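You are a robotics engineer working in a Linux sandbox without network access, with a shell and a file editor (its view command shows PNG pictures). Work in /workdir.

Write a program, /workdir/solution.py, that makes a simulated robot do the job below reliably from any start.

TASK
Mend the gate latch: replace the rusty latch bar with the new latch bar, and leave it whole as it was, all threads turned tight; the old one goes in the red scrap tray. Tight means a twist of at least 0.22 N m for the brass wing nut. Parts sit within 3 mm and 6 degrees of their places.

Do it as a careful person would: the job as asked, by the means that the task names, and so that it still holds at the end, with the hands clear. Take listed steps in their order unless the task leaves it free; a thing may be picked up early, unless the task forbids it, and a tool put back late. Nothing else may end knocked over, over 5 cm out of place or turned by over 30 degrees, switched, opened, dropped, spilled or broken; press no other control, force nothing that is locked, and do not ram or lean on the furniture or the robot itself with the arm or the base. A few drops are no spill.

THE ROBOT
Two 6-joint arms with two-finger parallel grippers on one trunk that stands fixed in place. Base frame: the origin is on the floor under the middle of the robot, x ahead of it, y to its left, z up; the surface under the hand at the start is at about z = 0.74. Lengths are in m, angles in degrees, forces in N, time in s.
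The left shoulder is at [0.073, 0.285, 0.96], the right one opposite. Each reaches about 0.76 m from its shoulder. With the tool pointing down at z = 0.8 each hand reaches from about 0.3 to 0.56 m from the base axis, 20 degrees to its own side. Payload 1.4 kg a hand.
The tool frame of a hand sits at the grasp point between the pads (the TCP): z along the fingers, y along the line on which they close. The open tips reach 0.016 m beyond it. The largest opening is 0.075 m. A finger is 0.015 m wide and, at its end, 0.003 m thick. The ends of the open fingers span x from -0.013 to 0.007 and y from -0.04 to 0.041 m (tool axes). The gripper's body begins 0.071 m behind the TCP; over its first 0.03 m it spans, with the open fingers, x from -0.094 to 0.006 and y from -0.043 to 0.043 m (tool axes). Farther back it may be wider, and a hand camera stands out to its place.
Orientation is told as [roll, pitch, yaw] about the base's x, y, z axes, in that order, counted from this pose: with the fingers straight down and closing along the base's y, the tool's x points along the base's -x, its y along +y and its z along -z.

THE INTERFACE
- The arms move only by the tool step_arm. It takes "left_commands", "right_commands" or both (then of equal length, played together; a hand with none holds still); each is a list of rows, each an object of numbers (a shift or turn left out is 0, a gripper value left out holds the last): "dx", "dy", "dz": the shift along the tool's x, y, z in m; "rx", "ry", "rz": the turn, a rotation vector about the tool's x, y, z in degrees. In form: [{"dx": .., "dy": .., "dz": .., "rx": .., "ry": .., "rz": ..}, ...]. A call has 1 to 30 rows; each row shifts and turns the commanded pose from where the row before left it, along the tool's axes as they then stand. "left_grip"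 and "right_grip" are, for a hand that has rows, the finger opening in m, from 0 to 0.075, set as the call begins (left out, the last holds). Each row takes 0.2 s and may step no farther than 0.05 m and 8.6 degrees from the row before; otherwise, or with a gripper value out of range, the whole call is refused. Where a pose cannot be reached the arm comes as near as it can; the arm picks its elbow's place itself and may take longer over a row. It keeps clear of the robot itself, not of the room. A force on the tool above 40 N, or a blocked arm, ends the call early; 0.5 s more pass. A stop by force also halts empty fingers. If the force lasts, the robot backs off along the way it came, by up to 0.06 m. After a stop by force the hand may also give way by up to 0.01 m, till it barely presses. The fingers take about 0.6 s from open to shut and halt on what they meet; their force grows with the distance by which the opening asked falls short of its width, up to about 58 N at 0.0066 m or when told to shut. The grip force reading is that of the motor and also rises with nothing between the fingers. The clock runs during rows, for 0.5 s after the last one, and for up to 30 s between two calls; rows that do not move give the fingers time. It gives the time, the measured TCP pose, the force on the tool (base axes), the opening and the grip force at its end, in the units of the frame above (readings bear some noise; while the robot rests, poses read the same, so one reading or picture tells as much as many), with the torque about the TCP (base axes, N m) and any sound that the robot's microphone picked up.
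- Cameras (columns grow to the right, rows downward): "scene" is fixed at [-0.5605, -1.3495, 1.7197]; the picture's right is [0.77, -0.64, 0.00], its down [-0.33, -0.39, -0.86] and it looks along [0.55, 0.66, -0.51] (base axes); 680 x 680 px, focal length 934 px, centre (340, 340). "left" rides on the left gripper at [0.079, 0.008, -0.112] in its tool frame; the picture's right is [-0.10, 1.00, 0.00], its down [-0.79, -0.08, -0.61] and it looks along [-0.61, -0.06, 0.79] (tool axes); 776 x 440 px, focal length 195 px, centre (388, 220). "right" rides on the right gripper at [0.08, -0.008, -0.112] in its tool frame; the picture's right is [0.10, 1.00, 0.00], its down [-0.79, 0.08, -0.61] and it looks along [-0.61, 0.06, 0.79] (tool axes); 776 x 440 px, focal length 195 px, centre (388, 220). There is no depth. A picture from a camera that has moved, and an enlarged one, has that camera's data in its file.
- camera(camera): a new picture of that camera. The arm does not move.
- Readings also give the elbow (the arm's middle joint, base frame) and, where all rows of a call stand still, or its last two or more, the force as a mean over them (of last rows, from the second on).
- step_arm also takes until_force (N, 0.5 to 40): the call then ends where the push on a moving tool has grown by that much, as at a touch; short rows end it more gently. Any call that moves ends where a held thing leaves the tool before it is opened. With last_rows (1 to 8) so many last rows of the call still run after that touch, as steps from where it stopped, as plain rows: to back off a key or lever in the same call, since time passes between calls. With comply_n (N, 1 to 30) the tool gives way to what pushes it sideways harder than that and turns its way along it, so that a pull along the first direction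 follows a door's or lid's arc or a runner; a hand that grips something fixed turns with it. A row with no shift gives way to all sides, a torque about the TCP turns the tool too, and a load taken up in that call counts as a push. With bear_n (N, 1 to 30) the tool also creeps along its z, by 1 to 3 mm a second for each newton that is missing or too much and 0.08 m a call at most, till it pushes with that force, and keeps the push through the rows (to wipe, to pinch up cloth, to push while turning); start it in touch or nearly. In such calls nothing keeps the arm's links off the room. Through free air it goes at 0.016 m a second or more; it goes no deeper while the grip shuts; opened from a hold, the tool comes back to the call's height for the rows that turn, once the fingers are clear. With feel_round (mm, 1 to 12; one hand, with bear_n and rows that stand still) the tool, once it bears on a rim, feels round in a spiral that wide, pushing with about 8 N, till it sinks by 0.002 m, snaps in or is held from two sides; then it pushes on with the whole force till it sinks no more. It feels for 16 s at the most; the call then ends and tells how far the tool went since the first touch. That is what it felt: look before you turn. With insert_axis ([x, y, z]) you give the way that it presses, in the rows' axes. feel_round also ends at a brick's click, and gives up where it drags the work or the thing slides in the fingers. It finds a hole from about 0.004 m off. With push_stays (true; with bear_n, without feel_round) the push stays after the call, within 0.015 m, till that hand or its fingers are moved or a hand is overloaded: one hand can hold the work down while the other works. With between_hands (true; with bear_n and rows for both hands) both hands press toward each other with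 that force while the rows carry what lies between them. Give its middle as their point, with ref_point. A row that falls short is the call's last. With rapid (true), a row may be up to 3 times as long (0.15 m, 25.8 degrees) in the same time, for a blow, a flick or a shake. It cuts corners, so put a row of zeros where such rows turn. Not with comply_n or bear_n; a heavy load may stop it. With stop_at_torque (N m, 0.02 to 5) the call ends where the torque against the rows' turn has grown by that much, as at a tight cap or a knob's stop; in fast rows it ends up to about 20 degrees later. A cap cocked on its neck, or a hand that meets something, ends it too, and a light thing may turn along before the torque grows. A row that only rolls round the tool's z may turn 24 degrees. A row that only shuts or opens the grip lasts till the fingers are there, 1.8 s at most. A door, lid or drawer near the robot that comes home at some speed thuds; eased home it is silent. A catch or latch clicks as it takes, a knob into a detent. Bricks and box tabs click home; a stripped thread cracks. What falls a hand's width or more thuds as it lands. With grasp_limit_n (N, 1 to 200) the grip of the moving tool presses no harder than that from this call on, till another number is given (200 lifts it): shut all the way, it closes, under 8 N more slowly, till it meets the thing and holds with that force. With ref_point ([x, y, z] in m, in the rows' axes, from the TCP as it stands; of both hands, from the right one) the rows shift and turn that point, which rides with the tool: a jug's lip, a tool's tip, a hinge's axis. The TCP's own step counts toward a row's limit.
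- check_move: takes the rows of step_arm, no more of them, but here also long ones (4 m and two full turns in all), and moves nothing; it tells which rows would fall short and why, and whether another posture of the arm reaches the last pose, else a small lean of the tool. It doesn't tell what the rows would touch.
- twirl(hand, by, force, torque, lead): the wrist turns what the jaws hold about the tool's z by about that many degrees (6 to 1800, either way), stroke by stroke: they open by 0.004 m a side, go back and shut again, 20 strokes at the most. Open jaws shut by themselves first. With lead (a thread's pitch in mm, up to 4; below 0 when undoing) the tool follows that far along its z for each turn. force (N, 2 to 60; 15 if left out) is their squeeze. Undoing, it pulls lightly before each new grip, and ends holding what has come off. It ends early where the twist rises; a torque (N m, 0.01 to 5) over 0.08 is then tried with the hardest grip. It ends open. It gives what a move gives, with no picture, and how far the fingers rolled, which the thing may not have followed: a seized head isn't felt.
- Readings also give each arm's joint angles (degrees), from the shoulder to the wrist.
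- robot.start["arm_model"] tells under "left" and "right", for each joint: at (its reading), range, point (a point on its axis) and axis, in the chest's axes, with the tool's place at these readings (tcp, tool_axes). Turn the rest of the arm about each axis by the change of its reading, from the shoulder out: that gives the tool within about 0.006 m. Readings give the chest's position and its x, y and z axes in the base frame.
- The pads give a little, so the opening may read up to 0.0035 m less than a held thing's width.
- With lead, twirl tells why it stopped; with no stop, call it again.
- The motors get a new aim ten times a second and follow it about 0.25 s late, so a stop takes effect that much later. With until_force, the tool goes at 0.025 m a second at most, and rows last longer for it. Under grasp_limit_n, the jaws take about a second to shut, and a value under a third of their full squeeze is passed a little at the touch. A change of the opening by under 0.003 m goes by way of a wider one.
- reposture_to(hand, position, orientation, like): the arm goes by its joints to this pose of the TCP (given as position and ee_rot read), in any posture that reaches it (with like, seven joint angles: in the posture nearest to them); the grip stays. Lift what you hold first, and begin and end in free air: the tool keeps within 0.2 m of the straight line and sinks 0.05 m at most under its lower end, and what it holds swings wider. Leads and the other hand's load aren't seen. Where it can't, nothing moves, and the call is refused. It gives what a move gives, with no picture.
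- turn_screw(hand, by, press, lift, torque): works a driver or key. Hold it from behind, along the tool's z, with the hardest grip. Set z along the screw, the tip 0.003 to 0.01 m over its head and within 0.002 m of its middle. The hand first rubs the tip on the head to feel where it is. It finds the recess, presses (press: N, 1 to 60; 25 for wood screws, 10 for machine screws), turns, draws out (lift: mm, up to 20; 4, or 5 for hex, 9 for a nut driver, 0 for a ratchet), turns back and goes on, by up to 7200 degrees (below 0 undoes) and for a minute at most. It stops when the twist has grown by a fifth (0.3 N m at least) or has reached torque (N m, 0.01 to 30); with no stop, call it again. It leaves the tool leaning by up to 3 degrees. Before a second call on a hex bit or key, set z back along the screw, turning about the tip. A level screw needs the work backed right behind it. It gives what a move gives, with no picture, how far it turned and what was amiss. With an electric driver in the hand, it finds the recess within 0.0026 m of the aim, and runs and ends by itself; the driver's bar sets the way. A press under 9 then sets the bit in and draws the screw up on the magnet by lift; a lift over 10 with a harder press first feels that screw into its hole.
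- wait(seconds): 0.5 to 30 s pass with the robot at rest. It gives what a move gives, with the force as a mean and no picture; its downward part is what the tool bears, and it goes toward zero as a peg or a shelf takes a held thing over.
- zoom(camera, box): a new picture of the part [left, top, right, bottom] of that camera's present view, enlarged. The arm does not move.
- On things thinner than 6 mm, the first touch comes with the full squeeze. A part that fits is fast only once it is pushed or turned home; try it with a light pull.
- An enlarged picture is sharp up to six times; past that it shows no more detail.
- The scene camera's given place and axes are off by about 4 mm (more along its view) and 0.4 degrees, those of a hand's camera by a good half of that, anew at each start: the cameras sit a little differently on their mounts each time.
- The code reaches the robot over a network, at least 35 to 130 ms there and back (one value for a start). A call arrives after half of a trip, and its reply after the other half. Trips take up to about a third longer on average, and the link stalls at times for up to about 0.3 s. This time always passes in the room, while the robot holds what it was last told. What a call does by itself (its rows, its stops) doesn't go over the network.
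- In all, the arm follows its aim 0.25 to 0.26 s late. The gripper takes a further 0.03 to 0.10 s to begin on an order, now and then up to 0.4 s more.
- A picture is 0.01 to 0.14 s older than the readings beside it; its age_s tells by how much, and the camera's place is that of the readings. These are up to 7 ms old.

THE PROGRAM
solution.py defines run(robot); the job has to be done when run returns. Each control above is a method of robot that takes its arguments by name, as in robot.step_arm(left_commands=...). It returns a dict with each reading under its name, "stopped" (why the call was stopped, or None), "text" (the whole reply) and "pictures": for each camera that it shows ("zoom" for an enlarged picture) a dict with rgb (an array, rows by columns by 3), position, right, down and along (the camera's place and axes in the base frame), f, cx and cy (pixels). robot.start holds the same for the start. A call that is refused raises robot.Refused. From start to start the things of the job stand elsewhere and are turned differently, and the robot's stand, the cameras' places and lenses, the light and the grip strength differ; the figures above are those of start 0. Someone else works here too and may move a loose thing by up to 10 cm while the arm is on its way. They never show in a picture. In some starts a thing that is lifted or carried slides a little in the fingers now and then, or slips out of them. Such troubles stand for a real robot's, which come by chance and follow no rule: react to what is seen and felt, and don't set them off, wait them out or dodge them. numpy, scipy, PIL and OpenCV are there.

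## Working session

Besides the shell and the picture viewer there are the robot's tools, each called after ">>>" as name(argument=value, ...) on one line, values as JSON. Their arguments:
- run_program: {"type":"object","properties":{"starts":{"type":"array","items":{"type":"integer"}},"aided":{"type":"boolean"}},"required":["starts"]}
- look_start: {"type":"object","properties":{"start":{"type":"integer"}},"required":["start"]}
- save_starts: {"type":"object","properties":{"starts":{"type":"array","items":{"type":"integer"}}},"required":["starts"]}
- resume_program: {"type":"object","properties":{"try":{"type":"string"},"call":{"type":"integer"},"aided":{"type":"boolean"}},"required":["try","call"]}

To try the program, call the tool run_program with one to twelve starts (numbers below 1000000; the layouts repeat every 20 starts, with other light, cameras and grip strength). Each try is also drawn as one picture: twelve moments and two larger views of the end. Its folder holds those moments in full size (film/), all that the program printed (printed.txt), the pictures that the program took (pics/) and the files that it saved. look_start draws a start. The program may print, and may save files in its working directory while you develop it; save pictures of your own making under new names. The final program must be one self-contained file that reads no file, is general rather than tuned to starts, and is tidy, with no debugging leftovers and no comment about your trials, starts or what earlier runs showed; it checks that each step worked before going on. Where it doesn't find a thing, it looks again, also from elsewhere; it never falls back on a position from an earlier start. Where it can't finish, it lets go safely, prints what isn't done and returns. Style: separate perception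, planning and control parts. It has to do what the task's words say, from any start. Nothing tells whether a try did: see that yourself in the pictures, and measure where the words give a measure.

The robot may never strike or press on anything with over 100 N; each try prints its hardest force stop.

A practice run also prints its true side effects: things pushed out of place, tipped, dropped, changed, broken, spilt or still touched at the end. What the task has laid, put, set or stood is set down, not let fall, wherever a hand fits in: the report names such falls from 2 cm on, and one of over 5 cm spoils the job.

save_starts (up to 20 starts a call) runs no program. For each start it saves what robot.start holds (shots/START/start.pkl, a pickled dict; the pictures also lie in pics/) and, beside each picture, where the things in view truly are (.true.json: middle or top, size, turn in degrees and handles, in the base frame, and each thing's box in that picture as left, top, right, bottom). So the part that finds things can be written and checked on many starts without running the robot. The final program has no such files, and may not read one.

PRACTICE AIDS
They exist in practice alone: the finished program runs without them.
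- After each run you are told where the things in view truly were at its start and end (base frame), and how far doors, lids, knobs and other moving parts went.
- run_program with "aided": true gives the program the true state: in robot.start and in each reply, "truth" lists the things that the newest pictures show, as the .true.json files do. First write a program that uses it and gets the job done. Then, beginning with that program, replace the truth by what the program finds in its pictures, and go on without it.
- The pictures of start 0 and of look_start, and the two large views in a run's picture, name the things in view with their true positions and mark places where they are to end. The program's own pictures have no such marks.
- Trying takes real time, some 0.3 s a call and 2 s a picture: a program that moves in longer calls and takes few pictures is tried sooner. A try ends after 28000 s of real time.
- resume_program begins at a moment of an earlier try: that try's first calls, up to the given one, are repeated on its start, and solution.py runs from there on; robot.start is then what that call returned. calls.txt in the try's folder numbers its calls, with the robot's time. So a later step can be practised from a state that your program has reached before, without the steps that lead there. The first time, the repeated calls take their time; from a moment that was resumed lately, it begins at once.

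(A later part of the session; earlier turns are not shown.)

```bash
cd /workdir && cat src/a_geometry.py src/b_models.py
```

```text
"""Mend the gate latch: swap the rusty bar for the new one and screw the latch together again.

The hand cameras measure every part against a solid model of it. The latch board is the
reference from which each arm learns how far its true pose lies from its readings.
"""
import collections
import contextlib
import itertools
from dataclasses import dataclass

import cv2
import numpy as np
from scipy.spatial import ConvexHull
from scipy.spatial.transform import Rotation

# ======================================================================================
# Geometry: poses are 4 x 4 matrices in metres, angles are in degrees unless told otherwise
# ======================================================================================

MM = 0.001
DEG = np.pi / 180
FINGERS_DOWN = np.diag([-1.0, 1.0, -1.0, 1.0])


def frame(rotation, position):
    pose = np.eye(4)
    pose[:3, :3], pose[:3, 3] = rotation, position
    return pose


def shift(x=0.0, y=0.0, z=0.0):
    return frame(np.eye(3), (x, y, z))


def rodrigues(vector):
    return cv2.Rodrigues(np.array(vector, float))[0]


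def turn(x=0.0, y=0.0, z=0.0):
    return frame(rodrigues(np.array([x, y, z]) * DEG), 0.0)


def planar(x, y, z, yaw):
    return shift(x, y, z) @ turn(z=yaw)


def inverse(pose):
    return frame(pose[:3, :3].T, -pose[:3, :3].T @ pose[:3, 3])


def apply(pose, points):
    """Carry points by a pose, or a list of points by each of a stack of poses."""
    origin = pose[:3, 3] if pose.ndim == 2 else pose[:, None, :3, 3]
    return np.asarray(points, float) @ np.swapaxes(pose[..., :3, :3], -1, -2) + origin


def raised(pose, height):
    return shift(z=height) @ pose


def from_vector(vector):
    """The pose for a shift and a rotation vector in radians."""
    return frame(rodrigues(vector[3:]), vector[:3])


def to_vector(pose):
    return np.r_[pose[:3, 3], Rotation.from_matrix(pose[:3, :3]).as_rotvec()]


def difference(goal, pose):
    """Shift and rotation vector, in the outer frame's axes, that take pose to goal."""
    rotation = Rotation.from_matrix(goal[..., :3, :3] @ np.swapaxes(pose[..., :3, :3], -1, -2))
    return np.concatenate([goal[..., :3, 3] - pose[..., :3, 3], rotation.as_rotvec()], axis=-1)


def apart(one, two, points=((0.0, 0.0, 0.0),)):
    """The farthest that any of a body's points lies apart in two poses."""
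    return np.linalg.norm(apply(one, points) - apply(two, points), axis=-1).max()


def displaced(pose, vector):
    return frame(rodrigues(vector[3:]) @ pose[:3, :3], pose[:3, 3] + vector[:3])


def yaw_of(pose):
    return np.arctan2(pose[1, 0] - pose[0, 1], pose[0, 0] + pose[1, 1]) / DEG


def tilt_of(pose):
    return np.arccos(np.clip(pose[2, 2], -1, 1)) / DEG


def wrap(angle, period=360.0):
    return (angle + period / 2) % period - period / 2


def unit(vectors):
    return vectors / (np.linalg.norm(vectors, axis=-1, keepdims=True) + 1e-12)


def orthonormal(matrix):
    left, _, right = np.linalg.svd(matrix)
    return left @ right


def spread(across, height, tilt, yaw):
    """Standard deviations of a pose, given in millimetres and degrees."""
    return np.array([across * MM, across * MM, height * MM, tilt * DEG, tilt * DEG, yaw * DEG])


def box_distance(points, low, high):
    return np.linalg.norm(points - np.clip(points, low, high), axis=-1)


def scattered(points, count):
    """So many of the points, as far from each other as may be."""
    chosen, gaps = [], np.linalg.norm(points - points.mean(axis=0), axis=1)
    for _ in range(count):
        chosen.append(points[gaps.argmax()])
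        gaps = np.minimum(gaps, np.linalg.norm(points - chosen[-1], axis=1))
    return np.array(chosen)


class Solid:
    """A rigid body made of convex pieces (corners in mm), with points along its edges.

    rims lists the mouths of its bores as (x, y, z, radius, facing up or down), and creases
    tells how many of the two creases of a bevel show in a picture."""

    def __init__(self, pieces, rims=(), spacing=2.0, creases=0):
        self.corners = [np.asarray(piece, float) * MM for piece in pieces]
        hulls = [ConvexHull(corners) for corners in self.corners]
        self.planes = [np.unique(hull.equations.round(7), axis=0) for hull in hulls]
        samples = np.array([s for hull in hulls for s in self._edges(hull, spacing * MM)])
        point, _, one, two = samples.transpose(1, 0, 2)
        probes = (one + two, one - two, two - one)
        filled = np.sum([self.distance(point + 0.1 * MM * unit(p)) < 0 for p in probes], axis=0)
        samples = list(samples[filled % 2 == 0]) + [s for rim in rims for s in self._rim(*rim)]
        self.points, self.tangents, self.face_a, self.face_b = np.array(samples).transpose(1, 0, 2)
        outer = np.minimum(np.abs(self.face_a[:, 2]), np.abs(self.face_b[:, 2])) < 0.1
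        bend = np.sum(self.face_a * self.face_b, axis=1)
        self.sharp = bend < np.where(creases + outer >= 2, 0.75, 0.5)
        self.extremes = scattered(self.points, 40)
        self.low, self.high = self.points.min(axis=0), self.points.max(axis=0)
        self.middle = (self.low + self.high) / 2

    @staticmethod
    def _edges(hull, spacing):
        for face, neighbours in enumerate(hull.neighbors):
            for corner, other in enumerate(neighbours):
                one, two = hull.equations[face, :3], hull.equations[other, :3]
                if other > face and one @ two < 0.9995:
                    start, end = hull.points[np.delete(hull.simplices[face], corner)]
                    count = max(1, round(np.linalg.norm(end - start) / spacing))
                    for share in (np.arange(count) + 0.5) / count:
                        yield start + share * (end - start), unit(end - start), one, two

    @staticmethod
    def _rim(x, y, z, radius, facing):
        for cos, sin in circle(1.0, count=24):
            point = np.array([x + radius * cos, y + radius * sin, z]) * MM
            yield np.array([point, (-sin, cos, 0), (0, 0, facing), (-cos, -sin, 0)])

    def distance(self, points):
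        """How far points lie outside the body, at the least; negative inside it."""
        return np.min([(points @ p[:, :3].T + p[:, 3]).max(axis=-1) for p in self.planes], axis=0)

    def hides(self, eye, points, margin=-0.05 * MM):
        """Which points lie behind the body, grown by margin, as seen from eye."""
        hidden = np.zeros(len(points), bool)
        rays = points - eye
        directions = unit(rays)
        for corners, planes in zip(self.corners, self.planes):
            middle = corners.mean(axis=0) - eye
            radius = np.linalg.norm(corners - eye - middle, axis=1).max() + abs(margin)
            near = np.flatnonzero(middle @ middle - (directions @ middle) ** 2 < radius ** 2)
            slope = rays[near] @ planes[:, :3].T + 1e-15
            crossing = (margin - planes[:, :3] @ eye - planes[:, 3]) / slope
            enters = np.where(slope < 0, crossing, 0.0).max(axis=1)
            leaves = np.where(slope > 0, crossing, 1.0).min(axis=1)
            hidden[near[enters < leaves]] = True
        return hidden

    def visible_edges(self, eye):
        """Indices of the points on contours and sharp creases that can be seen from eye."""
        sight = eye - self.points
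        front_a = np.sum(sight * self.face_a, axis=1) > 0
        front_b = np.sum(sight * self.face_b, axis=1) > 0
        index = np.flatnonzero((front_a != front_b) | (front_a & self.sharp))
        return index[~self.hides(eye, self.points[index])]


def circle(radius, x=0.0, y=0.0, count=32):
    angle = np.arange(count) * 2 * np.pi / count
    return np.c_[x + radius * np.cos(angle), y + radius * np.sin(angle)]


def mirrored(half):
    """The outline, symmetric about the x axis, of which half is the upper side."""
    return np.array(list(half) + [(x, -y) for x, y in reversed(half) if y], float)


def inset(outline, distance):
    sides = unit(np.roll(outline, -1, axis=0) - outline)
    inward = np.c_[-sides[:, 1], sides[:, 0]]
    inward *= np.sign(inward[0] @ (np.mean(outline, axis=0) - outline[0]))
    previous = np.roll(inward, 1, axis=0)
    mitre = (inward + previous) / (1 + np.sum(inward * previous, axis=1))[:, None]
    return outline + distance * mitre


def prism(outline, bottom, top, bevel=0.0):
    levels = [(outline, bottom + bevel), (outline, top - bevel)]
    if bevel:
        levels += [(inset(np.array(outline, float), bevel), z) for z in (bottom, top)]
    return [(x, y, z) for ring, z in levels for x, y in ring]


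def lathe(profile, x=0.0, y=0.0):
    """A round piece about an upright axis, from (radius, height) pairs."""
    return [(u, v, z) for radius, z in profile for u, v in circle(radius, x, y)]


def block(x0, x1, y0, y1, z0, z1):
    return list(itertools.product((x0, x1), (y0, y1), (z0, z1)))
# ======================================================================================
# The things of the job. Each has its origin in its underside, with z up
# ======================================================================================

TABLE = 0.74
WOOD = 28 * MM
STUD_TOP = 63.4 * MM
STUDS = {"pivot": (-125, 0), "near": (55, -34), "far": (55, 34)}
KNOB = np.array([100, 0, 27]) * MM
TRAY_FLOOR = 4 * MM
PITCH = 1.25 * MM
FINGERTIP = 16 * MM
LEANS = (0, -8, 8, -16, 16, -24, 24, -32, 32)
SIDELONG = [side * lean for lean in range(40, 125, 7) for side in (-1, 1)]


def on_table(pose):
    return planar(*pose[:2, 3], TABLE, yaw_of(pose))


def board_model():
    pieces = [prism(mirrored([(-164.9, 64.8), (164.9, 64.8)]), 0.6, 27.2, 0.9),
              prism(mirrored([(-158, 0), (-140, 26), (23, 26)]), 28, 30.9, 0.6),
              prism(mirrored([(19.9, 26), (40.1, 52), (70, 52), (110.1, 0)]), 28, 30.9, 0.6)]
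    for name, (x, y) in STUDS.items():
        post = 37 if name == "pivot" else 46
        pieces += [prism(circle(10.9, x, y), 30.9, post),
                   lathe([(4, post), (4, 62.6), (3.2, STUD_TOP / MM)], x, y)]
    return Solid(pieces, spacing=4)


def bar_model():
    return Solid([prism(circle(15), 0, 8),
                  prism(mirrored([(8, 10.9), (241, 10.9), (245, 6.9)]), 0, 8, 0.6),
                  prism(circle(7, 100), 8, 18.7),
                  lathe([(7, 18.4), (11, 19.9), (11, 32), (5.9, 37)], 100)],
                 [(0, 0, 8, 4.35, 1)], spacing=7, creases=1)


def rosette_model():
    lobes = np.add.outer(np.arange(8) * 45, [-4, 4]).ravel() * DEG
    return Solid([prism(19.5 * np.c_[np.cos(lobes), np.sin(lobes)], 0, 8, 0.8)],
                 [(0, 0, 8, 4.35, 1)], creases=2)


def strap_model():
    ends = [prism(circle(13.04, 0, y), 0, 8) for y in (-34, 34)]
    return Solid(ends + [prism(mirrored([(-8.95, 28), (8.95, 28)]), 0, 8, 0.6)],
                 [(0, y, 8, 4.35, 1) for y in (-34, 34)])


def nut_model():
    wing = [(7, 2.5), (13.75, 5.25), (17.85, 12), (16.7, 20), (12.2, 20.85), (6.5, 10.1)]
    wings = [[(side * x, y, z) for x, z, y in prism(wing, -2.06, 2.06, 0.4)] for side in (-1, 1)]
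    return Solid([prism(circle(8.55), 0, 11.2)] + wings,
                 [(0, 0, 11.2, 4.15, 1), (0, 0, 0, 4.15, -1)], spacing=1.5)


def leaflet_model():
    return Solid([[(x, y + back, z) for x in (-210, 210) for y, z in ((-55, 0), (17, 297))
                   for back in (0, 2)]], spacing=6)


def leaflet_border(margin):
    """Points along the upper part of the leaflet's outline, so far outside it."""
    sides = [(side * (210 + margin), z) for side in (-1, 1) for z in range(80, 290, 25)]
    top = [(x, 297 + margin) for x in range(-195, 196, 39)]
    return [(x, 0.242 * z - 55, z) for x, z in sides + top]


def tray_border(margin):
    """Points along the tray's rim, so far outside it."""
    half = [(x, 55 + margin) for x in range(-120, 121, 60)] + [(150 + margin, y) for y in (-25, 25)]
    return [(side * x, side * y, 22) for x, y in half for side in (-1, 1)]


@dataclass(eq=False)
class Grasp:
    """The tool's pose in a part's frame, the part's width there, and how little it is liked."""

    pose: np.ndarray
    width: float
    dislike: float = 0.0

    @property
    def opening(self):
        return min(self.width + 15 * MM, 47 * MM)


def tool_at(point, yaw, lean):
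    """The tool's pose with the fingertips down at point (mm); it leans about its closing line."""
    clear = 4 * abs(np.cos(lean * DEG)) + 6 * abs(np.sin(lean * DEG))
    return (shift(*np.add(point, (0, 0, clear)) * MM) @ turn(z=yaw) @ turn(y=lean)
            @ FINGERS_DOWN @ shift(1.5 * MM, 0, 4 * MM - FINGERTIP))


def grasps_at(point, yaws, width, dislike=0.0, leans=LEANS):
    return [Grasp(tool_at(point, yaw, lean), width * MM, dislike) for yaw in yaws for lean in leans]


def nut_grasp(yaw, lean):
    """A wing nut is held by the hub at a yaw of 0 and by the tips of its wings at 90."""
    by_hub = abs(wrap(yaw, 180)) < 45
    return Grasp(tool_at((0, 0, 3), yaw, lean), (17 if by_hub else 35.7) * MM, 0.5 * by_hub)


@dataclass(eq=False)
class Kind:
    """What a thing looks like and, for a part, how it is taken. Lengths are in mm here."""

    solid: Solid
    paint: list                  # its usual colour, and then any that it takes on in the shade
    spots: list                  # points that show that colour
    coarseness: float            # the step in which it is sought
    beside: list = ()            # for each spot, a point that does not show the colour
    least_seen: float = 0.5      # the share of its edges that has to be in view to know it by
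    symmetry: int = 360
    yaws: tuple = None           # the range of its yaw, if it cannot be turned just anyhow
    rests: tuple = ((0, 0),)     # the ways it can lie, as its roll and the height of its origin
    holes: tuple = ((0, 0, 0),)
    grasps: list = ()
    weight: float = 0


# A colour is given by ranges of log red/green, log green/blue and log brightness; the table is 0.
TAN = [((0.05, 0.14), (0.08, 0.22), (-1.1, 0.1))]
RUST = [((0.22, 0.6), (0.1, 0.45), (-1.8, 0.1))]
IRON = [((-0.08, 0.02), (-0.16, -0.035), (-2.2, 0.1)), ((-0.08, 0.03), (-0.1, 0.04), (-2.3, -1.1))]
BRASS = [((0.0, 0.45), (0.45, 2.5), (-2.2, 0.4))]
RED = [((0.35, 1.5), (-0.1, 0.3), (-2.0, 0.1))]
PAPER = [((-0.05, 0.05), (-0.06, 0.08), (-0.4, 0.4))]
WELL_LIT = [((-3, 3), (-3, 3), (-1.3, 3))]

BOARD = Kind(board_model(), TAN,
             [(x, y, 28) for x in (-140, -80, -20, 110, 145) for y in (-50, 52)], 8)
TRAY = Kind(Solid([block(-150, 150, -54.5, 54.5, 0, 29)], spacing=5), RED,
            tray_border(-12), 8, tray_border(22), least_seen=0.4, symmetry=180)
TRAY_WALLS = Solid([np.multiply(wall, (side, side, 1)) for side in (-1, 1) for wall in
                    (block(-145, 145, 50, 55, 0, 30), block(145, 150, -55, 55, 0, 30))], spacing=20)
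LEAFLET = Kind(leaflet_model(), PAPER, leaflet_border(-12), 8, leaflet_border(12),
               least_seen=0.18, yaws=(-112, -68))
BAR_GRASPS = [grasp for yaw in range(0, 360, 15)
              for grasp in grasps_at((100, 0, 13), [yaw], 22, np.cos(yaw * DEG) ** 2)]
NEW_BAR, RUSTY_BAR = (
    Kind(bar_model(), paint, [(x, 0, 7) for x in (12, 40, 70, 100, 140, 170, 200, 235)], 5,
         rests=((0, 0), (95, 13), (-95, 13)), weight=4.0,
         grasps=BAR_GRASPS + grasps_at((100, 0, 20), (90, 270), 22, 1.0, SIDELONG))
    for paint in (IRON, RUST))
ROSETTE = Kind(rosette_model(), IRON, [(x, y, 7) for x, y in circle(12, count=8)], 2.5,
               symmetry=45, weight=0.6, grasps=grasps_at((0, 0, 1.5), np.arange(22.5, 360, 45), 36))
STRAP = Kind(strap_model(), IRON, [(0, y, 7) for y in (-43, -24, -8, 8, 24, 43)], 3,
             symmetry=180, weight=1.1, holes=((0, -34, 0), (0, 34, 0)),
             grasps=[grasp for y, width in ((0, 18), (-12, 18), (12, 18), (-34, 26), (34, 26))
                     for grasp in grasps_at((0, y, 1.5), (90, 270), width, abs(y) / 5)])
NUT = Kind(nut_model(), BRASS, [(-13, 0, 13), (13, 0, 13), (0, -6, 6), (0, 6, 6)], 2,
           symmetry=180, rests=((0, 0), (90, 8.5), (123, 13.3)), weight=0.25,
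           grasps=[nut_grasp(yaw, lean) for yaw in range(0, 360, 90) for lean in LEANS]
           + grasps_at((0, 0, 5), (90, 270), 35.7, 1.0, SIDELONG)
           + [grasp for x in (-13, 13) for grasp in grasps_at((x, 0, 12), (0, 180), 4.1, 4.0)])


@dataclass(eq=False)
class Thing:
    """One thing in the room: where it was last seen, and its seat in the board's frame."""

    name: str
    kind: Kind
    seat: np.ndarray = None
    pose: np.ndarray = None

    @property
    def middle(self):
        return apply(self.pose, self.kind.solid.middle)


# ======================================================================================
# The robot's body
# ======================================================================================


def finger_model(side):
    levels = [[(5.1, 0, 15), (-6.3, 0, 15), (6.0, 2.45, 15), (-6.3, 2, 15)],
              [(5.9, 0.65, -11.4), (-29.5, 0.65, -11.4), (5.3, 7.75, -11.4), (-29.5, 3, -11.4)],
              [(5.4, 3.9, -57.5), (-45.8, 3.9, -57.5), (6.0, 26.2, -57.5), (-45.8, 5, -57.5)]]
    return Solid([np.array(a + b) * (1, side, 1) for a, b in zip(levels, levels[1:])], spacing=1)


FINGERS = {side: finger_model(side) for side in (-1, 1)}
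SHOULDERS = shift(z=0.96)
SHELF = Solid([block(-100, 163, -437, 437, 793, 855)], spacing=4)
PALM = Solid([block(-94, 9, -66, 66, -76, -53), block(-94, 0, -40, 40, -220, -76)])


def on_both_fingers(poses, points, opening):
    """Where some points of a finger, in mm, lie on both fingers for a stack of tool poses."""
    points = np.array(points) * MM + np.reshape(opening, (-1, 1, 1)) * (0, 0.5, 0)
    return apply(poses, np.concatenate([points, points * (1, -1, 1)], axis=1))


class Kinematics:
    """The joint chain of one arm. Joint angles are in radians, one set or a stack of them."""

    JOINTS = [0, 1, 3, 4, 5, 6]
    LEAST_ELBOW_BEND = 30 * DEG

    def __init__(self, model, chest):
        def listed(key):
            return np.array(model[key], float)[self.JOINTS]

        self.home = listed("at") * DEG
        self.limits = listed("range").T * DEG
        self.limits[0, 2] = self.LEAST_ELBOW_BEND
        self.points = apply(chest, listed("point"))
        self.axes = unit(listed("axis")) @ chest[:3, :3].T
        self.tool = chest @ frame(orthonormal(np.transpose(model["tool_axes"])), model["tcp"])
        self.twists = np.zeros((6, 4, 4))
        self.twists[:, :3, :3] = np.cross(np.eye(3), self.axes[:, None])
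        self.twists[:, :3, 3] = np.cross(self.points, self.axes)

    def chain(self, joints):
        """The tool's pose, and a point and the direction of each joint's axis."""
        angles = (joints - self.home)[..., None, None]
        steps = (np.eye(4) + np.sin(angles) * self.twists
                 + (1 - np.cos(angles)) * (self.twists @ self.twists))
        links = np.stack(list(itertools.accumulate(np.moveaxis(steps, -3, 0), np.matmul)), -3)
        points, axes = (np.einsum("...jab,jb->...ja", links[..., :3, :3], vectors)
                        for vectors in (self.points, self.axes))
        return links[..., 5, :, :] @ self.tool, points + links[..., :3, 3], axes

    def forward(self, joints):
        """The tool's pose, and for each joint the shift and turn that it gives the tool."""
        pose, points, axes = self.chain(joints)
        return pose, np.concatenate([np.cross(axes, pose[..., None, :3, 3] - points), axes], -1)

    def solve(self, goal, joints=None):
        """Joint angles, elbow up or near the given ones, for a pose, and whether they reach it."""
        if joints is None:
            away = goal[..., :2, 3] - self.points[0, :2]
            bearing = np.arctan2(away[..., 1], away[..., 0])
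            roll = wrap(bearing - np.arctan2(-goal[..., 0, 1], goal[..., 1, 1]), 2 * np.pi)
            joints = np.stack(np.broadcast_arrays(bearing, 0.5, 1.9, 0.75, np.pi / 2, roll), -1)
        for _ in range(14):
            pose, slopes = self.forward(joints)
            error = difference(goal, pose)
            reached = np.abs(error).max(axis=-1) < 2e-5
            if reached.all():
                break
            normal = slopes @ np.swapaxes(slopes, -1, -2) + 1e-5 * np.eye(6)
            step = np.linalg.solve(normal, slopes @ error[..., None])[..., 0]
            joints = joints + step / np.maximum(1.0, 2 * np.abs(step).max(axis=-1, keepdims=True))
        return joints, reached

    def balls(self, joints, opening):
        """Centres and radii of balls round camera, hand and wrist for a stack of postures."""
        poses, points, axes = self.chain(joints)
        body = apply(poses, np.array([(88, 0, -122), (-44, 0, -110), (-44, 0, -167)]) * MM)
        wrist = np.stack([body[:, 2] - 73 * MM * axes[:, 4], points[:, 3]], axis=1)
        palm = on_both_fingers(poses, [(-6.6, 43, -75), (-94, 43, -75)], 0.0)
        fingers = on_both_fingers(poses, [(6, 3, 16), (5.6, 14, -21), (5.3, 25, -58),
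                                          (5.3, 25, -70), (-100, 25, -64)], opening)
        return (np.concatenate([body, wrist, palm, fingers], axis=1),
                np.array([22, 33, 33, 33, 40] + [0] * 14) * MM)
```

```bash
cd /workdir && cat src/c_fit.py src/d_scene.py
```

```text
# ======================================================================================
# Perception
# ======================================================================================


class View:
    """One picture. Its methods take points and poses in the camera's own frame."""

    DIRECTIONS = 8

    def __init__(self, picture, white=None):
        self.rgb = np.asarray(picture["rgb"], np.float32)
        self.focal = picture["f"]
        self.centre = np.array([picture["cx"], picture["cy"]]) - 0.5
        axes = np.column_stack([picture[key] for key in ("right", "down", "along")])
        self.read_pose = frame(orthonormal(axes), picture["position"])
        self.pose = self.read_pose
        self.blinds = []
        self.white = self._bright_colour() if white is None else white
        self._blurred = {}

    def _bright_colour(self):
        brightness = self.rgb.mean(axis=2)
        low, high = np.percentile(brightness, (85, 97))
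        return np.median(self.rgb[(brightness >= low) & (brightness <= high)], axis=0)

    def project(self, points):
        return self.focal * points[..., :2] / np.maximum(points[..., 2:], 1e-3) + self.centre

    def inside(self, pixels, border=3):
        size = np.array(self.rgb.shape[1::-1]) - 1
        return np.all((pixels >= border) & (pixels <= size - border), axis=-1)

    def shows(self, points, others=()):
        """Which points are in the picture and hidden neither by the hand nor by others."""
        seen = self.inside(self.project(points)) & (points[:, 2] > 0.02)
        bodies = self.blinds + [(solid, pose, 0.6 * MM) for solid, pose in others]
        for solid, pose, margin in bodies:
            back = inverse(pose)
            seen[seen] = ~solid.hides(back[:3, 3], apply(back, points[seen]), margin)
        return seen

    def features(self, blur):
        """The blurred picture as brightness and two colour differences."""
        level = max(0, round(2 * np.log2(blur / 0.7)))
        if level not in self._blurred:
            smooth = cv2.GaussianBlur(self.rgb, (0, 0), 0.7 * 2 ** (level / 2))
            mix = np.array([[0.33, 0.34, 0.33], [1.0, -1.0, 0.0], [0.5, 0.5, -1.0]], np.float32)
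            self._blurred[level] = smooth @ mix.T
        return self._blurred[level]

    def paint_map(self, paint):
        """For each pixel, from 0 to 1, how well it matches a colour."""
        logs = np.log((cv2.GaussianBlur(self.rgb, (0, 0), 1.2) + 8) / (self.white + 8))
        colour = np.dstack([-np.diff(logs, axis=2), logs.mean(axis=2)])
        excesses = [(colour - np.clip(colour, *np.transpose(ranges))) / (0.03, 0.025, 0.2)
                    for ranges in paint]
        return np.max([0.55 ** rank * np.exp(-np.sum(excess ** 2, axis=2))
                       for rank, excess in enumerate(excesses)], axis=0)

    def edge_maps(self, tolerance):
        """For each direction and pixel, how plain an edge runs across it within tolerance."""
        features = self.features(1.0)
        by_row, by_column = np.gradient(features, axis=(0, 1)) / (features[..., :1] + 60)
        angles = np.arange(self.DIRECTIONS) * np.pi / self.DIRECTIONS
        across = np.array([np.linalg.norm(by_column * float(np.cos(a)) + by_row * float(np.sin(a)),
                                          axis=2) for a in angles])
        plain = np.clip((across - 2 * np.roll(across, len(angles) // 2, axis=0)) / 0.04 - 0.4, 0, 1)
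        disc = cv2.getStructuringElement(cv2.MORPH_ELLIPSE, (2 * int(tolerance) + 1,) * 2)
        return np.array([cv2.GaussianBlur(cv2.dilate(layer, disc), (0, 0), 0.5 * tolerance)
                         for layer in plain])

    def blind_map(self, others):
        """The pixels on the picture's border, behind the hand or on other bodies."""
        height, width = self.rgb.shape[:2]
        pixels = np.dstack(np.meshgrid(np.arange(2, width, 4), np.arange(2, height, 4)))
        rays = np.dstack([(pixels - self.centre) / self.focal, np.ones(pixels.shape[:2])])
        blind = ~self.shows(rays.reshape(-1, 3), others).reshape(rays.shape[:2])
        return blind.repeat(4, axis=0).repeat(4, axis=1)[:height, :width]

    def cells(self, points):
        """Row and column of the pixels nearest to some points."""
        last = np.array(self.rgb.shape[1::-1]) - 1
        pixels = np.clip(self.project(points) + 0.5, 0, last).astype(int)
        return pixels[..., 1], pixels[..., 0]


def sample(image, pixels):
    pixels = pixels.astype(np.float32)
    return cv2.remap(image, pixels[..., 0], pixels[..., 1], cv2.INTER_LINEAR,
                     borderMode=cv2.BORDER_REPLICATE)


class EdgeMatches:
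    """A solid's visible edge points in a view, each with the picture's edges near it."""

    CHOICES = 4

    def __init__(self, view, solid, pose, others, reach):
        self.view = view
        index = solid.visible_edges(inverse(pose)[:3, 3])
        self.index = index[view.shows(apply(pose, solid.points[index]), others)]
        self.points = solid.points[self.index]
        if len(self.points) < 8:
            self.points = self.points[:0]
            return
        seen = apply(pose, self.points)
        self.pixels = view.project(seen)
        ahead = apply(pose, self.points + 0.1 * MM * solid.tangents[self.index])
        along = unit(view.project(ahead) - self.pixels)
        self.normals = np.c_[-along[:, 1], along[:, 0]]
        self.scale = view.focal / seen[:, 2]
        self.step = np.maximum(0.5, reach * self.scale / 12)
        self.offsets, self.strength = self._scan(along)

    def _scan(self, along):
        ticks = np.arange(-14, 15) * self.step[:, None]
        line = self.pixels[:, None] + ticks[..., None] * self.normals[:, None]
        aside = np.maximum(1.5, self.step)[:, None, None]
        blur = 0.6 * np.median(self.step)
        image = self.view.features(blur)
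        before, middle, after = (sample(image, line + side * aside * along[:, None])
                                 for side in (-1, 0, 1))
        profile = (before + middle + after) / 3
        across = np.linalg.norm(profile[:, 2:] - profile[:, :-2], axis=2) / self.step[:, None]
        lengthwise = np.linalg.norm((after - before) / aside, axis=2)[:, 1:-1]
        left, peak, right = across[:, :-2], across[:, 1:-1], across[:, 2:]
        is_edge = (peak > left) & (peak >= right) & (peak > 1.8 * lengthwise[:, 1:-1])
        contrast = is_edge * peak * max(1.0, blur) / (profile[:, 2:-2, 0] + 60)
        fine = 0.5 * (left - right) / np.minimum(left - 2 * peak + right, -1e-9)
        places = ticks[:, 2:-2] + np.clip(fine, -1, 1) * self.step[:, None]
        best = np.argsort(-contrast, axis=1)[:, :self.CHOICES]
        contrast = np.take_along_axis(contrast, best, axis=1)
        strength = contrast ** 3 / (contrast ** 3 + 0.04 ** 3)
        strength *= np.sqrt(contrast / (contrast[:, :1] + 1e-9))
        return np.take_along_axis(places, best, axis=1), strength

    def linearise(self, pose, tolerance):
        """Gaps in metres to the likeliest edges, their weights, and their slopes by the pose."""
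        seen = apply(pose, self.points)
        moved = np.sum((self.view.project(seen) - self.pixels) * self.normals, axis=1)
        gaps = self.offsets - moved[:, None]
        width = np.maximum(tolerance * self.scale, 0.7)[:, None]
        likely = self.strength * np.exp(-0.5 * (gaps / width) ** 2)
        choice = np.arange(len(gaps)), likely.argmax(axis=1)
        deeper = -np.sum(self.normals * seen[:, :2], axis=1) / seen[:, 2]
        slope = np.c_[self.normals, deeper] @ pose[:3, :3]
        return gaps[choice] / self.scale, likely[choice], np.c_[slope, np.cross(self.points, slope)]


@dataclass
class Fit:
    """A measured pose, the share of count edge points that were found, and its certainty."""

    pose: np.ndarray
    support: float = 0.0
    count: int = 0
    information: np.ndarray = None
    paint: float = 0.0


def fit_from(pose, view, solid, guess, sigma, reach, others):
    """Lay a solid's edges on those of the picture, seeking up to reach from the given pose."""
    prior = np.diag(sigma ** -2.0)
    stages = max(2, int(np.ceil(np.log2(reach / MM))) + 1)
    for span in np.geomspace(reach, 1.2 * MM, stages):
        matches = EdgeMatches(view, solid, pose, others, span)
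        count = len(matches.points)
        if not count:
            return Fit(pose)
        noise = np.hypot(0.1 * MM, 0.3 / matches.scale) * np.sqrt(1 + count / 30)
        for tolerance in span * np.array([0.6, 0.5, 0.4, 0.3, 0.25, 0.25]):
            gaps, weights, slopes = matches.linearise(pose, tolerance)
            weighted = slopes.T * weights / noise ** 2
            information = weighted @ slopes
            pull = weighted @ gaps + prior @ to_vector(inverse(pose) @ guess)
            pose = pose @ from_vector(np.linalg.solve(information + prior, pull))
    return Fit(pose, float(np.mean(np.minimum(1.0, 2 * weights))), count, information)


def fit_solid(view, solid, guess, sigma, reach, others=(), tries=1, enough=0.93):
    """The best of some fits; guess and sigma tell what is known of the pose beforehand."""
    best = Fit(guess)
    for scatter in np.r_[np.zeros((1, 6)), np.random.default_rng(0).normal(size=(tries - 1, 6))]:
        start = guess @ from_vector(0.7 * scatter * sigma)
        fit = fit_from(start, view, solid, guess, sigma, reach, others)
        best = max(best, fit, key=lambda f: f.support)
        if best.support >= enough:
            break
    return fit_from(best.pose, view, solid, guess, sigma, 1.6 * MM, others)


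def paint_share(view, kind, pose, others=()):
    """How much of what is seen of a thing has the colour that it should have."""
    spots = apply(pose, np.array(kind.spots) * MM)
    spots = spots[view.shows(spots, others)]
    return view.paint_map(kind.paint)[view.cells(spots)].mean() if len(spots) else 0.0


def search(view, kind, places, count, known=()):
    """The poses, in the base frame and at one of the places each, that look most like a kind."""
    solid, step, to_camera = kind.solid, kind.coarseness * MM, inverse(view.pose)
    places = places[view.inside(view.project(apply(to_camera, places)), -60)]
    if not len(places):
        return []
    origins, middle = apply(to_camera, places), places.mean(axis=0)
    edges = view.edge_maps(max(1.0, 0.7 * step * view.focal / np.median(origins[:, 2])))
    paint, blind = view.paint_map(kind.paint), view.blind_map([(SHELF, to_camera), *known])
    paint = np.array([paint, 1 - paint])
    paint[:, blind], edges[:, blind] = 0.35, 0.35
    outside = np.repeat([0, 1], [len(kind.spots), len(kind.beside)])
    centre = solid.middle * (1, 1, 0)
    swing = 1.3 * step / np.linalg.norm((solid.points - centre)[:, :2], axis=1).max() / DEG
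    found = []
    for roll, height in kind.rests:
        for yaw in np.arange(*(kind.yaws or (0, 360 if roll else kind.symmetry)), swing):
            lying = planar(0, 0, height * MM, yaw) @ turn(x=roll) @ shift(*-centre)
            seen = frame(to_camera[:3, :3], 0.0) @ lying
            spots = apply(seen, np.array([*kind.spots, *kind.beside]) * MM)
            colour = paint[(outside,) + view.cells(origins[:, None] + spots)]
            if kind.beside:
                colour = np.minimum(*np.split(colour, 2, axis=1))
            colour = colour.mean(axis=1)
            likely = np.argsort(-colour)[:max(100, min(1500, np.sum(colour > 0.6)))]
            likely = likely[colour[likely] > 0.38]
            index = solid.visible_edges(apply(inverse(lying), view.pose[:3, 3] - middle))
            if not len(likely) or not len(index):
                continue
            index = index[::len(index) // 60 + 1]
            points = origins[likely, None] + apply(seen, solid.points[index])
            normals = np.cross(points, apply(frame(seen[:3, :3], 0.0), solid.tangents[index]))
            direction = np.arctan2(normals[..., 1], normals[..., 0]) * len(edges) / np.pi
            layer = np.round(direction).astype(int) % len(edges)
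            score = (edges[(layer,) + view.cells(points)].mean(axis=1)
                     + (2.0 if kind.beside else 0.5) * colour[likely])
            found += [(score[best], places[likely[best]], lying) for best in np.argsort(-score)[:8]]
    poses = []
    for _, place, lying in sorted(found, key=lambda entry: -entry[0]):
        pose = shift(*place) @ lying
        if all(apart(pose, other, solid.extremes) > 3 * step for other in poses):
            poses.append(pose)
        if len(poses) == count:
            break
    return poses
class Calibration:
    """A Kalman filter for the board's place and for the errors of both arms' readings.

    Each arm has joint offsets, joint play, a passing error that fades as the arm moves away
    from where it last saw the board, and errors of its own place and of its camera's mount."""

    SIDES = ("left", "right")
    PRIORS = {"offset": np.array([0.8, 0.9, 0.9, 3.0, 2.5, 3.0]) * DEG,
              "play": np.array([0.06, 0.03, 0.03, 0.03, 0.08, 0.08]) * DEG,
              "passing": np.array([0.08, 0.15, 0.2, 0.2, 0.12, 0.12]) * DEG,
              "stand": spread(25, 10, 0.8, 0.01),
              "mount": spread(1.8, 1.8, 0.15, 0.15)}
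    FADE = 25 * DEG

    def __init__(self):
        self.at, deviations = {}, [np.array([0.5, 0.5, 3.0])]
        for count, (side, name) in enumerate(itertools.product(self.SIDES, self.PRIORS)):
            self.at[side, name] = slice(3 + 6 * count, 9 + 6 * count)
            deviations.append(self.PRIORS[name])
        self.covariance = np.diag(np.concatenate(deviations) ** 2)
        self.state = np.zeros(len(self.covariance))
        self.last_joints = {side: np.zeros(6) for side in self.SIDES}
        for side in self.SIDES:
            self.state[self.at[side, "play"]] = np.array([0.15, 0, 0, 0, 0.05, 0.05]) * DEG

    @property
    def board(self):
        return planar(self.state[0], self.state[1], TABLE, self.state[2] / DEG)

    def reset_board(self, pose):
        self.state[:3] = pose[0, 3], pose[1, 3], yaw_of(pose) * DEG
        self.covariance[:3], self.covariance[:, :3] = 0.0, 0.0
        self.covariance[:3, :3] = np.diag([0.05, 0.05, 0.3]) ** 2

    def _fade(self, side, joints):
        return np.exp(-np.linalg.norm(joints - self.last_joints[side]) / self.FADE)

    def joint_error(self, side, joints, play):
        """True minus read joint angles; play tells which way each joint last moved."""
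        offset, slack, passing = (self.state[self.at[side, name]]
                                  for name in ("offset", "play", "passing"))
        return offset - slack * play + self._fade(side, joints) * passing

    def offset(self, side):
        return self.state[self.at[side, "offset"]]

    def stand(self, side):
        """The shift and turn of the arm as a whole."""
        return SHOULDERS @ from_vector(self.state[self.at[side, "stand"]]) @ inverse(SHOULDERS)

    def anchor(self, arm):
        """Take in that the hand's position, unlike its turn, is read right to some millimetres."""
        def predict():
            return self.stand(arm.side) @ arm.kinematics.chain(joints + self.offset(arm.side))[0]

        ahead = SHOULDERS @ shift(0.29, arm.kinematics.points[0, 1]) @ FINGERS_DOWN
        joints, _ = arm.kinematics.solve(ahead)
        self.update(predict, Fit(ahead, information=np.diag(spread(2.5, 2, 90, 90) ** -2)), np.inf)

    def mount(self, arm):
        return displaced(arm.given_mount, self.state[self.at[arm.side, "mount"]])

    def camera(self, arm):
        return arm.pose @ self.mount(arm)

    def advance(self, arm):
        """Carry the passing error over to the arm's present posture."""
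        where, fade = self.at[arm.side, "passing"], 0.9 * self._fade(arm.side, arm.joints)
        self.state[where] *= fade
        self.covariance[where] *= fade
        self.covariance[:, where] *= fade
        self.covariance[where, where] += (1 - fade ** 2) * np.diag(self.PRIORS["passing"] ** 2)
        self.covariance[:3, :3] += np.diag([0.05 * MM, 0.05 * MM, 0.02 * DEG]) ** 2
        self.last_joints[arm.side] = arm.joints

    def _slopes(self, predict):
        back, columns = inverse(predict()), []
        for index in range(len(self.state)):
            self.state[index] += 1e-5
            columns.append(to_vector(back @ predict()) / 1e-5)
            self.state[index] -= 1e-5
        return np.transpose(columns)

    def uncertainty(self, predict):
        slopes = self._slopes(predict)
        return np.sqrt(np.diag(slopes @ self.covariance @ slopes.T))

    def update(self, predict, fit, gate):
        """Take in a measurement of the pose that predict() gives, unless it is too far off."""
        noise = np.linalg.inv(fit.information + np.eye(6))
        noise += np.diag(spread(0.03, 0.05, 0.03, 0.02) ** 2)
        before = self.state.copy()
        for _ in range(2):
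            slopes = self._slopes(predict)
            surprise = to_vector(inverse(predict()) @ fit.pose) + slopes @ (self.state - before)
            weight = np.linalg.inv(slopes @ self.covariance @ slopes.T + noise)
            gain = self.covariance @ slopes.T @ weight
            self.state = before + gain @ surprise
        if surprise @ weight @ surprise > gate ** 2:
            self.state = before
            return False
        self.covariance -= gain @ slopes @ self.covariance
        self.covariance = (self.covariance + self.covariance.T) / 2
        return True
```

```bash
cd /workdir && cat src/e_scene.py
```

```text
class Scene:
    """Where everything is, in the base frame, as the hand cameras have last seen it."""

    ROUND_THE_FINGERS = [208, 50, 568, 254]
    LIKELY = 0.7
    SURE = 0.83

    def __init__(self, robot):
        self.robot, self.calibration = robot, Calibration()
        self.white = {side: View(robot.start["pictures"][side]).white for side in Calibration.SIDES}
        pivot = np.array(STUDS["pivot"]) * MM
        self.board = Thing("latch board", BOARD)
        self.tray = Thing("scrap tray", TRAY)
        self.leaflet = Thing("leaflet", LEAFLET)
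        self.rusty_bar = Thing("rusty bar", RUSTY_BAR, shift(*pivot, 37 * MM))
        self.new_bar = Thing("new bar", NEW_BAR, shift(*pivot, 37 * MM))
        self.rosette = Thing("rosette", ROSETTE, shift(*pivot, 45 * MM))
        self.strap = Thing("strap", STRAP, shift(55 * MM, 0, 46 * MM))
        self.nuts = [Thing(f"{name} wing nut", NUT,
                           shift(x * MM, y * MM, (53 if name == "pivot" else 54) * MM))
                     for name, (x, y) in STUDS.items()]
        self.parts = [self.rusty_bar, self.new_bar, self.rosette, self.strap] + self.nuts

    def bodies(self, but=None, base=np.eye(4)):
        """Solid and pose of the board, the tray, the parts and the robot's shelf."""
        return [(TRAY_WALLS if thing is self.tray else thing.kind.solid, base @ thing.pose)
                for thing in [self.board, self.tray] + self.parts
                if thing is not but and thing.pose is not None] + [(SHELF, base)]

    def clearance(self, part, pose):
        """How far a part at a pose would be from the nearest other body."""
        points = apply(pose, part.kind.solid.points)
        return min(solid.distance(apply(inverse(where), points)).min()
                   for solid, where in self.bodies(part))

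    def ground(self, points):
        """The height of the table, or of the board or the tray's floor on it, under points."""
        heights = np.full(len(points), TABLE)
        for thing, height in ((self.tray, TRAY_FLOOR), (self.board, WOOD)):
            if thing.pose is not None:
                local = np.abs(apply(inverse(thing.pose), points))
                heights[np.all((local < thing.kind.solid.high)[:, :2], axis=1)] = TABLE + height
        return heights

    def seat(self, part):
        return self.board.pose @ part.seat

    def from_seat(self, part):
        return inverse(self.seat(part)) @ part.pose

    def on_stud(self, part):
        """Whether a part's holes are round their studs."""
        studs = np.array(part.kind.holes) * MM
        holes = apply(self.from_seat(part), studs)
        gaps = np.linalg.norm((holes[:, None] - studs)[..., :2], axis=2).min(axis=1)
        return (gaps.max() < 3 * MM and tilt_of(part.pose) < 20
                and holes[:, 2].max() + part.seat[2, 3] < STUD_TOP - 0.4 * MM)

    def seated(self, part):
        """Whether a part is down in its place, and turned as it should be."""
        seen = self.from_seat(part)
        askew = 0.0 if part.kind is NUT else wrap(yaw_of(seen), part.kind.symmetry)
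        return (self.on_stud(part) and abs(askew) < 4 and tilt_of(seen) < 4
                and apart(seen, np.eye(4), [part.kind.solid.middle]) < 2.2 * MM)

    def in_tray(self, part):
        corners = apply(inverse(self.tray.pose) @ part.pose, part.kind.solid.extremes)
        return bool(np.all(np.abs(corners) < TRAY.solid.high + (2 * MM, 2 * MM, 22 * MM)))

    def picture(self, arm, wide=False):
        """A new view that knows its true place and what the hand hides in it."""
        if wide:
            reply = self.robot.camera(camera=arm.side)
        else:
            reply = self.robot.zoom(camera=arm.side, box=self.ROUND_THE_FINGERS)
        view = View(reply["pictures"][arm.side if wide else "zoom"], self.white[arm.side])
        view.pose = self.calibration.camera(arm)
        tool = inverse(self.calibration.mount(arm))
        view.blinds = [(finger, tool @ shift(y=side * arm.opening / 2), 0.8 * MM)
                       for side, finger in FINGERS.items()] + [(PALM, tool, 0.0)]
        return view

    def calibrate_mount(self, arm):
        """Learn from the fingers in the picture how the camera sits on the hand."""
        view = self.picture(arm)
        view.blinds = view.blinds[-1:]
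        for side, finger in FINGERS.items():
            def predict():
                return inverse(self.calibration.mount(arm)) @ shift(y=side * arm.opening / 2)

            fit = fit_solid(view, finger, predict(), spread(2.5, 2.5, 0.2, 0.2), 5 * MM, tries=8)
            if fit.support > 0.6:
                self.calibration.update(predict, fit, gate=6)

    def glimpse_board(self, view):
        """Take the likeliest rough place of the board in a wide view. Tells if there is one."""
        below = shift(view.pose[0, 3] + 0.12, view.pose[1, 3], TABLE)
        poses = search(view, BOARD, self.places(self.board, below, 0.45), 1)
        if poses and self.board.pose is None:
            self.board.pose = poses[0]
            for part in self.parts:
                part.pose = None if part is self.new_bar else self.seat(part)
        if poses:
            self._relocate_board(poses[0])
        return bool(poses)

    def align(self, arm, view):
        """Correct the arm by the board in its view. False if the board ought to show but does not."""
        calibration = self.calibration

        def predict():
            return inverse(calibration.camera(arm)) @ calibration.board

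        calibration.advance(arm)
        sigma, fit = calibration.uncertainty(predict), Fit(predict())
        if sigma[:3].max() < 5 * MM:
            fit = self._fit_board(view, fit.pose, 3 * sigma, 4 * MM, 6)
            if fit.count < (50 if fit.support >= self.LIKELY else 120):
                return True
        if fit.support < self.LIKELY:
            fit = self._seek_board(view)
        if fit.support < self.LIKELY or fit.count < 50:
            return False
        if not calibration.update(predict, fit, gate=7):
            self._relocate_board(view.pose @ fit.pose)
            if not calibration.update(predict, fit, gate=10):
                return False
        self._sight_shelf(arm, view)
        self._follow_board([self.tray, self.leaflet] + self.parts)
        view.pose = calibration.camera(arm)
        return True

    def _fit_board(self, view, guess, sigma, reach, tries):
        covers = self.bodies(self.board, guess @ inverse(self.board.pose))
        return fit_solid(view, BOARD.solid, guess, sigma, reach, covers, tries, 0.87)

    def _seek_board(self, view):
        """The best fit of the board in a view whose own place is known only roughly."""
        best = Fit(None)
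        for pose in search(view, BOARD, self.places(self.board, self.board.pose, 0.15), 3):
            fit = Fit(inverse(view.pose) @ pose)
            for scale in (1.0, 0.6, 0.3):
                fit = self._fit_board(view, fit.pose, scale * spread(8, 12, 4, 2), 8 * MM, 15)
                best = max(best, fit, key=lambda each: each.support)
            if best.support > self.SURE:
                break
        return best

    def _sight_shelf(self, arm, view):
        """Tie an arm to the base frame by the edge of the shelf, if its camera looks over that."""
        def predict():
            return inverse(self.calibration.camera(arm))

        sigma = self.calibration.uncertainty(predict)
        if view.pose[0, 3] < SHELF.high[0] and sigma[5] > 0.2 * DEG:
            fit = fit_solid(view, SHELF, predict(), spread(10, 0.1, 0.01, 3), 12 * MM, tries=8)
            if fit.support > 0.9 and fit.count > 25:
                fit.information /= 100
                self.calibration.update(predict, fit, gate=5)

    def _relocate_board(self, pose):
        """The board has been found elsewhere, with all that lies on it."""
        self.calibration.reset_board(pose)
        self._follow_board([part for part in self.parts if part.pose is not None
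                            and self.ground(part.middle[None])[0] >= TABLE + WOOD])

    def _follow_board(self, things):
        """Take the board's newest estimate, and let some things keep their places beside it."""
        change = self.calibration.board @ inverse(self.board.pose)
        for thing in things:
            if thing.pose is not None:
                thing.pose = change @ thing.pose
        self.board.pose = self.calibration.board

    def places(self, thing, near, radius):
        """The places round a pose where the middle of a thing's underside might be."""
        kind = thing.kind
        ticks = np.arange(-radius, radius, kind.coarseness * MM)
        places = np.dstack(np.meshgrid(ticks, ticks, TABLE)).reshape(-1, 3)
        places = places[np.linalg.norm(places[:, :2], axis=1) <= radius] + (*near[:2, 3], 0)
        if thing in self.parts:
            places[:, 2] = self.ground(places)
            upper = places[places[:, 2] >= TABLE + WOOD] + (0, 0, 20 * MM)
            places = np.r_[places, upper, apply(self.seat(thing), [kind.solid.middle * (1, 1, 0)])]
        return places[(places[:, 0] > 0.05) & (places[:, 0] < 0.75)]

    def _judge(self, view, thing, guess, sigma, reach, tries, least_seen):
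        """A fit in the base frame, made anew from where it ends for as long as that is far off.

        It has no support if little of the thing is seen or it could not lie like that."""
        kind, to_camera = thing.kind, inverse(view.pose)
        others, guess = self.bodies(thing, to_camera), to_camera @ guess
        fit = fit_solid(view, kind.solid, guess, sigma, reach, others, tries)
        for _ in range(3):
            if fit.support < 0.5 or np.all(np.abs(to_vector(inverse(guess) @ fit.pose)) < sigma):
                break
            guess = fit.pose if thing in self.parts else to_camera @ on_table(view.pose @ fit.pose)
            again = fit_solid(view, kind.solid, guess, sigma, reach, others, tries)
            if again.support * again.count < 0.97 * fit.support * fit.count:
                break
            fit = again
        whole = len(kind.solid.visible_edges(inverse(fit.pose)[:3, 3]))
        fit.paint = paint_share(view, kind, fit.pose, others)
        fit.pose = view.pose @ fit.pose
        if fit.count < least_seen * whole or not self._fits_in(thing, fit.pose):
            fit.support = 0.0
        return fit

    def _fits_in(self, thing, pose):
        if thing not in self.parts:
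            return tilt_of(pose) < 7 and abs(pose[2, 3] - TABLE) < 0.02
        middle = apply(pose, thing.kind.solid.middle)
        twins = [other for other in self.parts if other.kind is thing.kind and other is not thing]
        return (apply(pose, thing.kind.solid.extremes)[:, 2].min() > TABLE - 12 * MM
                and self.clearance(thing, pose) > -6 * MM
                and all(np.linalg.norm(twin.middle - middle) > 13 * MM for twin in twins))

    def measure(self, view, thing, sigma=spread(3, 1.5, 1.5, 4), guesses=None):
        """Measure a thing about where it is thought to be. Tells whether it is there."""
        fit = max((self._judge(view, thing, guess, sigma, 3.5 * MM, 8, 0.25)
                   for guess in guesses or [thing.pose]), key=lambda each: each.support)
        if fit.support >= self.LIKELY:
            thing.pose = fit.pose
        return fit.support >= self.LIKELY

    def measure_held(self, view, arm):
        """Measure the part in a hand; it may have slid, or swung about the line of the grip."""
        part, pinch = arm.held, arm.pose @ shift(z=FINGERTIP - 4 * MM)
        guesses = [pinch @ turn(y=angle) @ inverse(pinch) @ arm.pose @ arm.in_hand
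                   for angle in sorted(range(-36, 37, 3), key=abs)]
        return (self.measure(view, part, spread(1.5, 1.5, 2, 2), guesses[:1])
                or self.measure(view, part, spread(3, 3, 2, 3), guesses))

    def seek(self, view, thing, near, radius, least=LIKELY):
        """Search a view for a thing within radius of a pose. Returns how well it was seen."""
        kind, step = thing.kind, thing.kind.coarseness
        sigma = spread(step + 1, 5, 7, 7) if thing in self.parts else spread(step, 4, 0.7, 3)
        known = [(kind.solid, inverse(view.pose) @ twin.pose) for twin in self.parts
                 if twin.kind is kind and twin is not thing]
        fits = [self._judge(view, thing, pose, sigma, 1.5 * step * MM, 6, kind.least_seen)
                for pose in search(view, kind, self.places(thing, near, radius), 8, known)]
        fits = [fit for fit in fits if fit.support >= least and fit.paint > 0.2]
        if not fits:
            return 0.0
        best = max(fits, key=lambda fit: fit.support + 0.2 * fit.paint)
        if thing.pose is not None and tilt_of(best.pose) < 45:
            change = yaw_of(best.pose) - yaw_of(thing.pose)
            best.pose = best.pose @ turn(z=wrap(change, kind.symmetry) - change)
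        thing.pose = best.pose
        if thing in self.parts:
            self._keep_above_seat(view, thing)
        if thing is self.tray:
            self._slide_tray(view)
        return best.support

    def _slide_tray(self, view):
        """Edges tell the tray's ends poorly: slide it lengthwise till it covers what is red."""
        to_camera, pose = inverse(view.pose), on_table(self.tray.pose)
        covers = self.bodies(self.tray, to_camera) + [(SHELF, to_camera @ shift(8 * MM))]
        rim = np.dstack(np.meshgrid(np.arange(-200, 201), np.arange(-40, 41, 5), 29)) * MM
        points = apply(to_camera @ pose, rim.reshape(-1, 3))
        red, lit = (view.paint_map(paint)[view.cells(points)] for paint in (RED, WELL_LIT))
        votes = (red - (1 - red) * lit) * view.shows(points, covers)
        cover = np.convolve(votes.reshape(rim.shape[:2]).mean(axis=0), np.ones(301), "valid")
        slides = np.arange(-50, 51)[cover > cover.max() - 0.5]
        self.tray.pose = pose @ shift(slides.mean() * MM)

    def _keep_above_seat(self, view, part):
        """A picture tells depth least well: a part that seems sunk into its seat is nearer."""
        sunk, sight = -self.from_seat(part)[2, 3], (view.pose - part.pose)[:3, 3]
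        if sunk > 0 and apart(part.pose, self.seat(part)) < 0.01:
            part.pose = shift(*sight * sunk / sight[2]) @ part.pose
```

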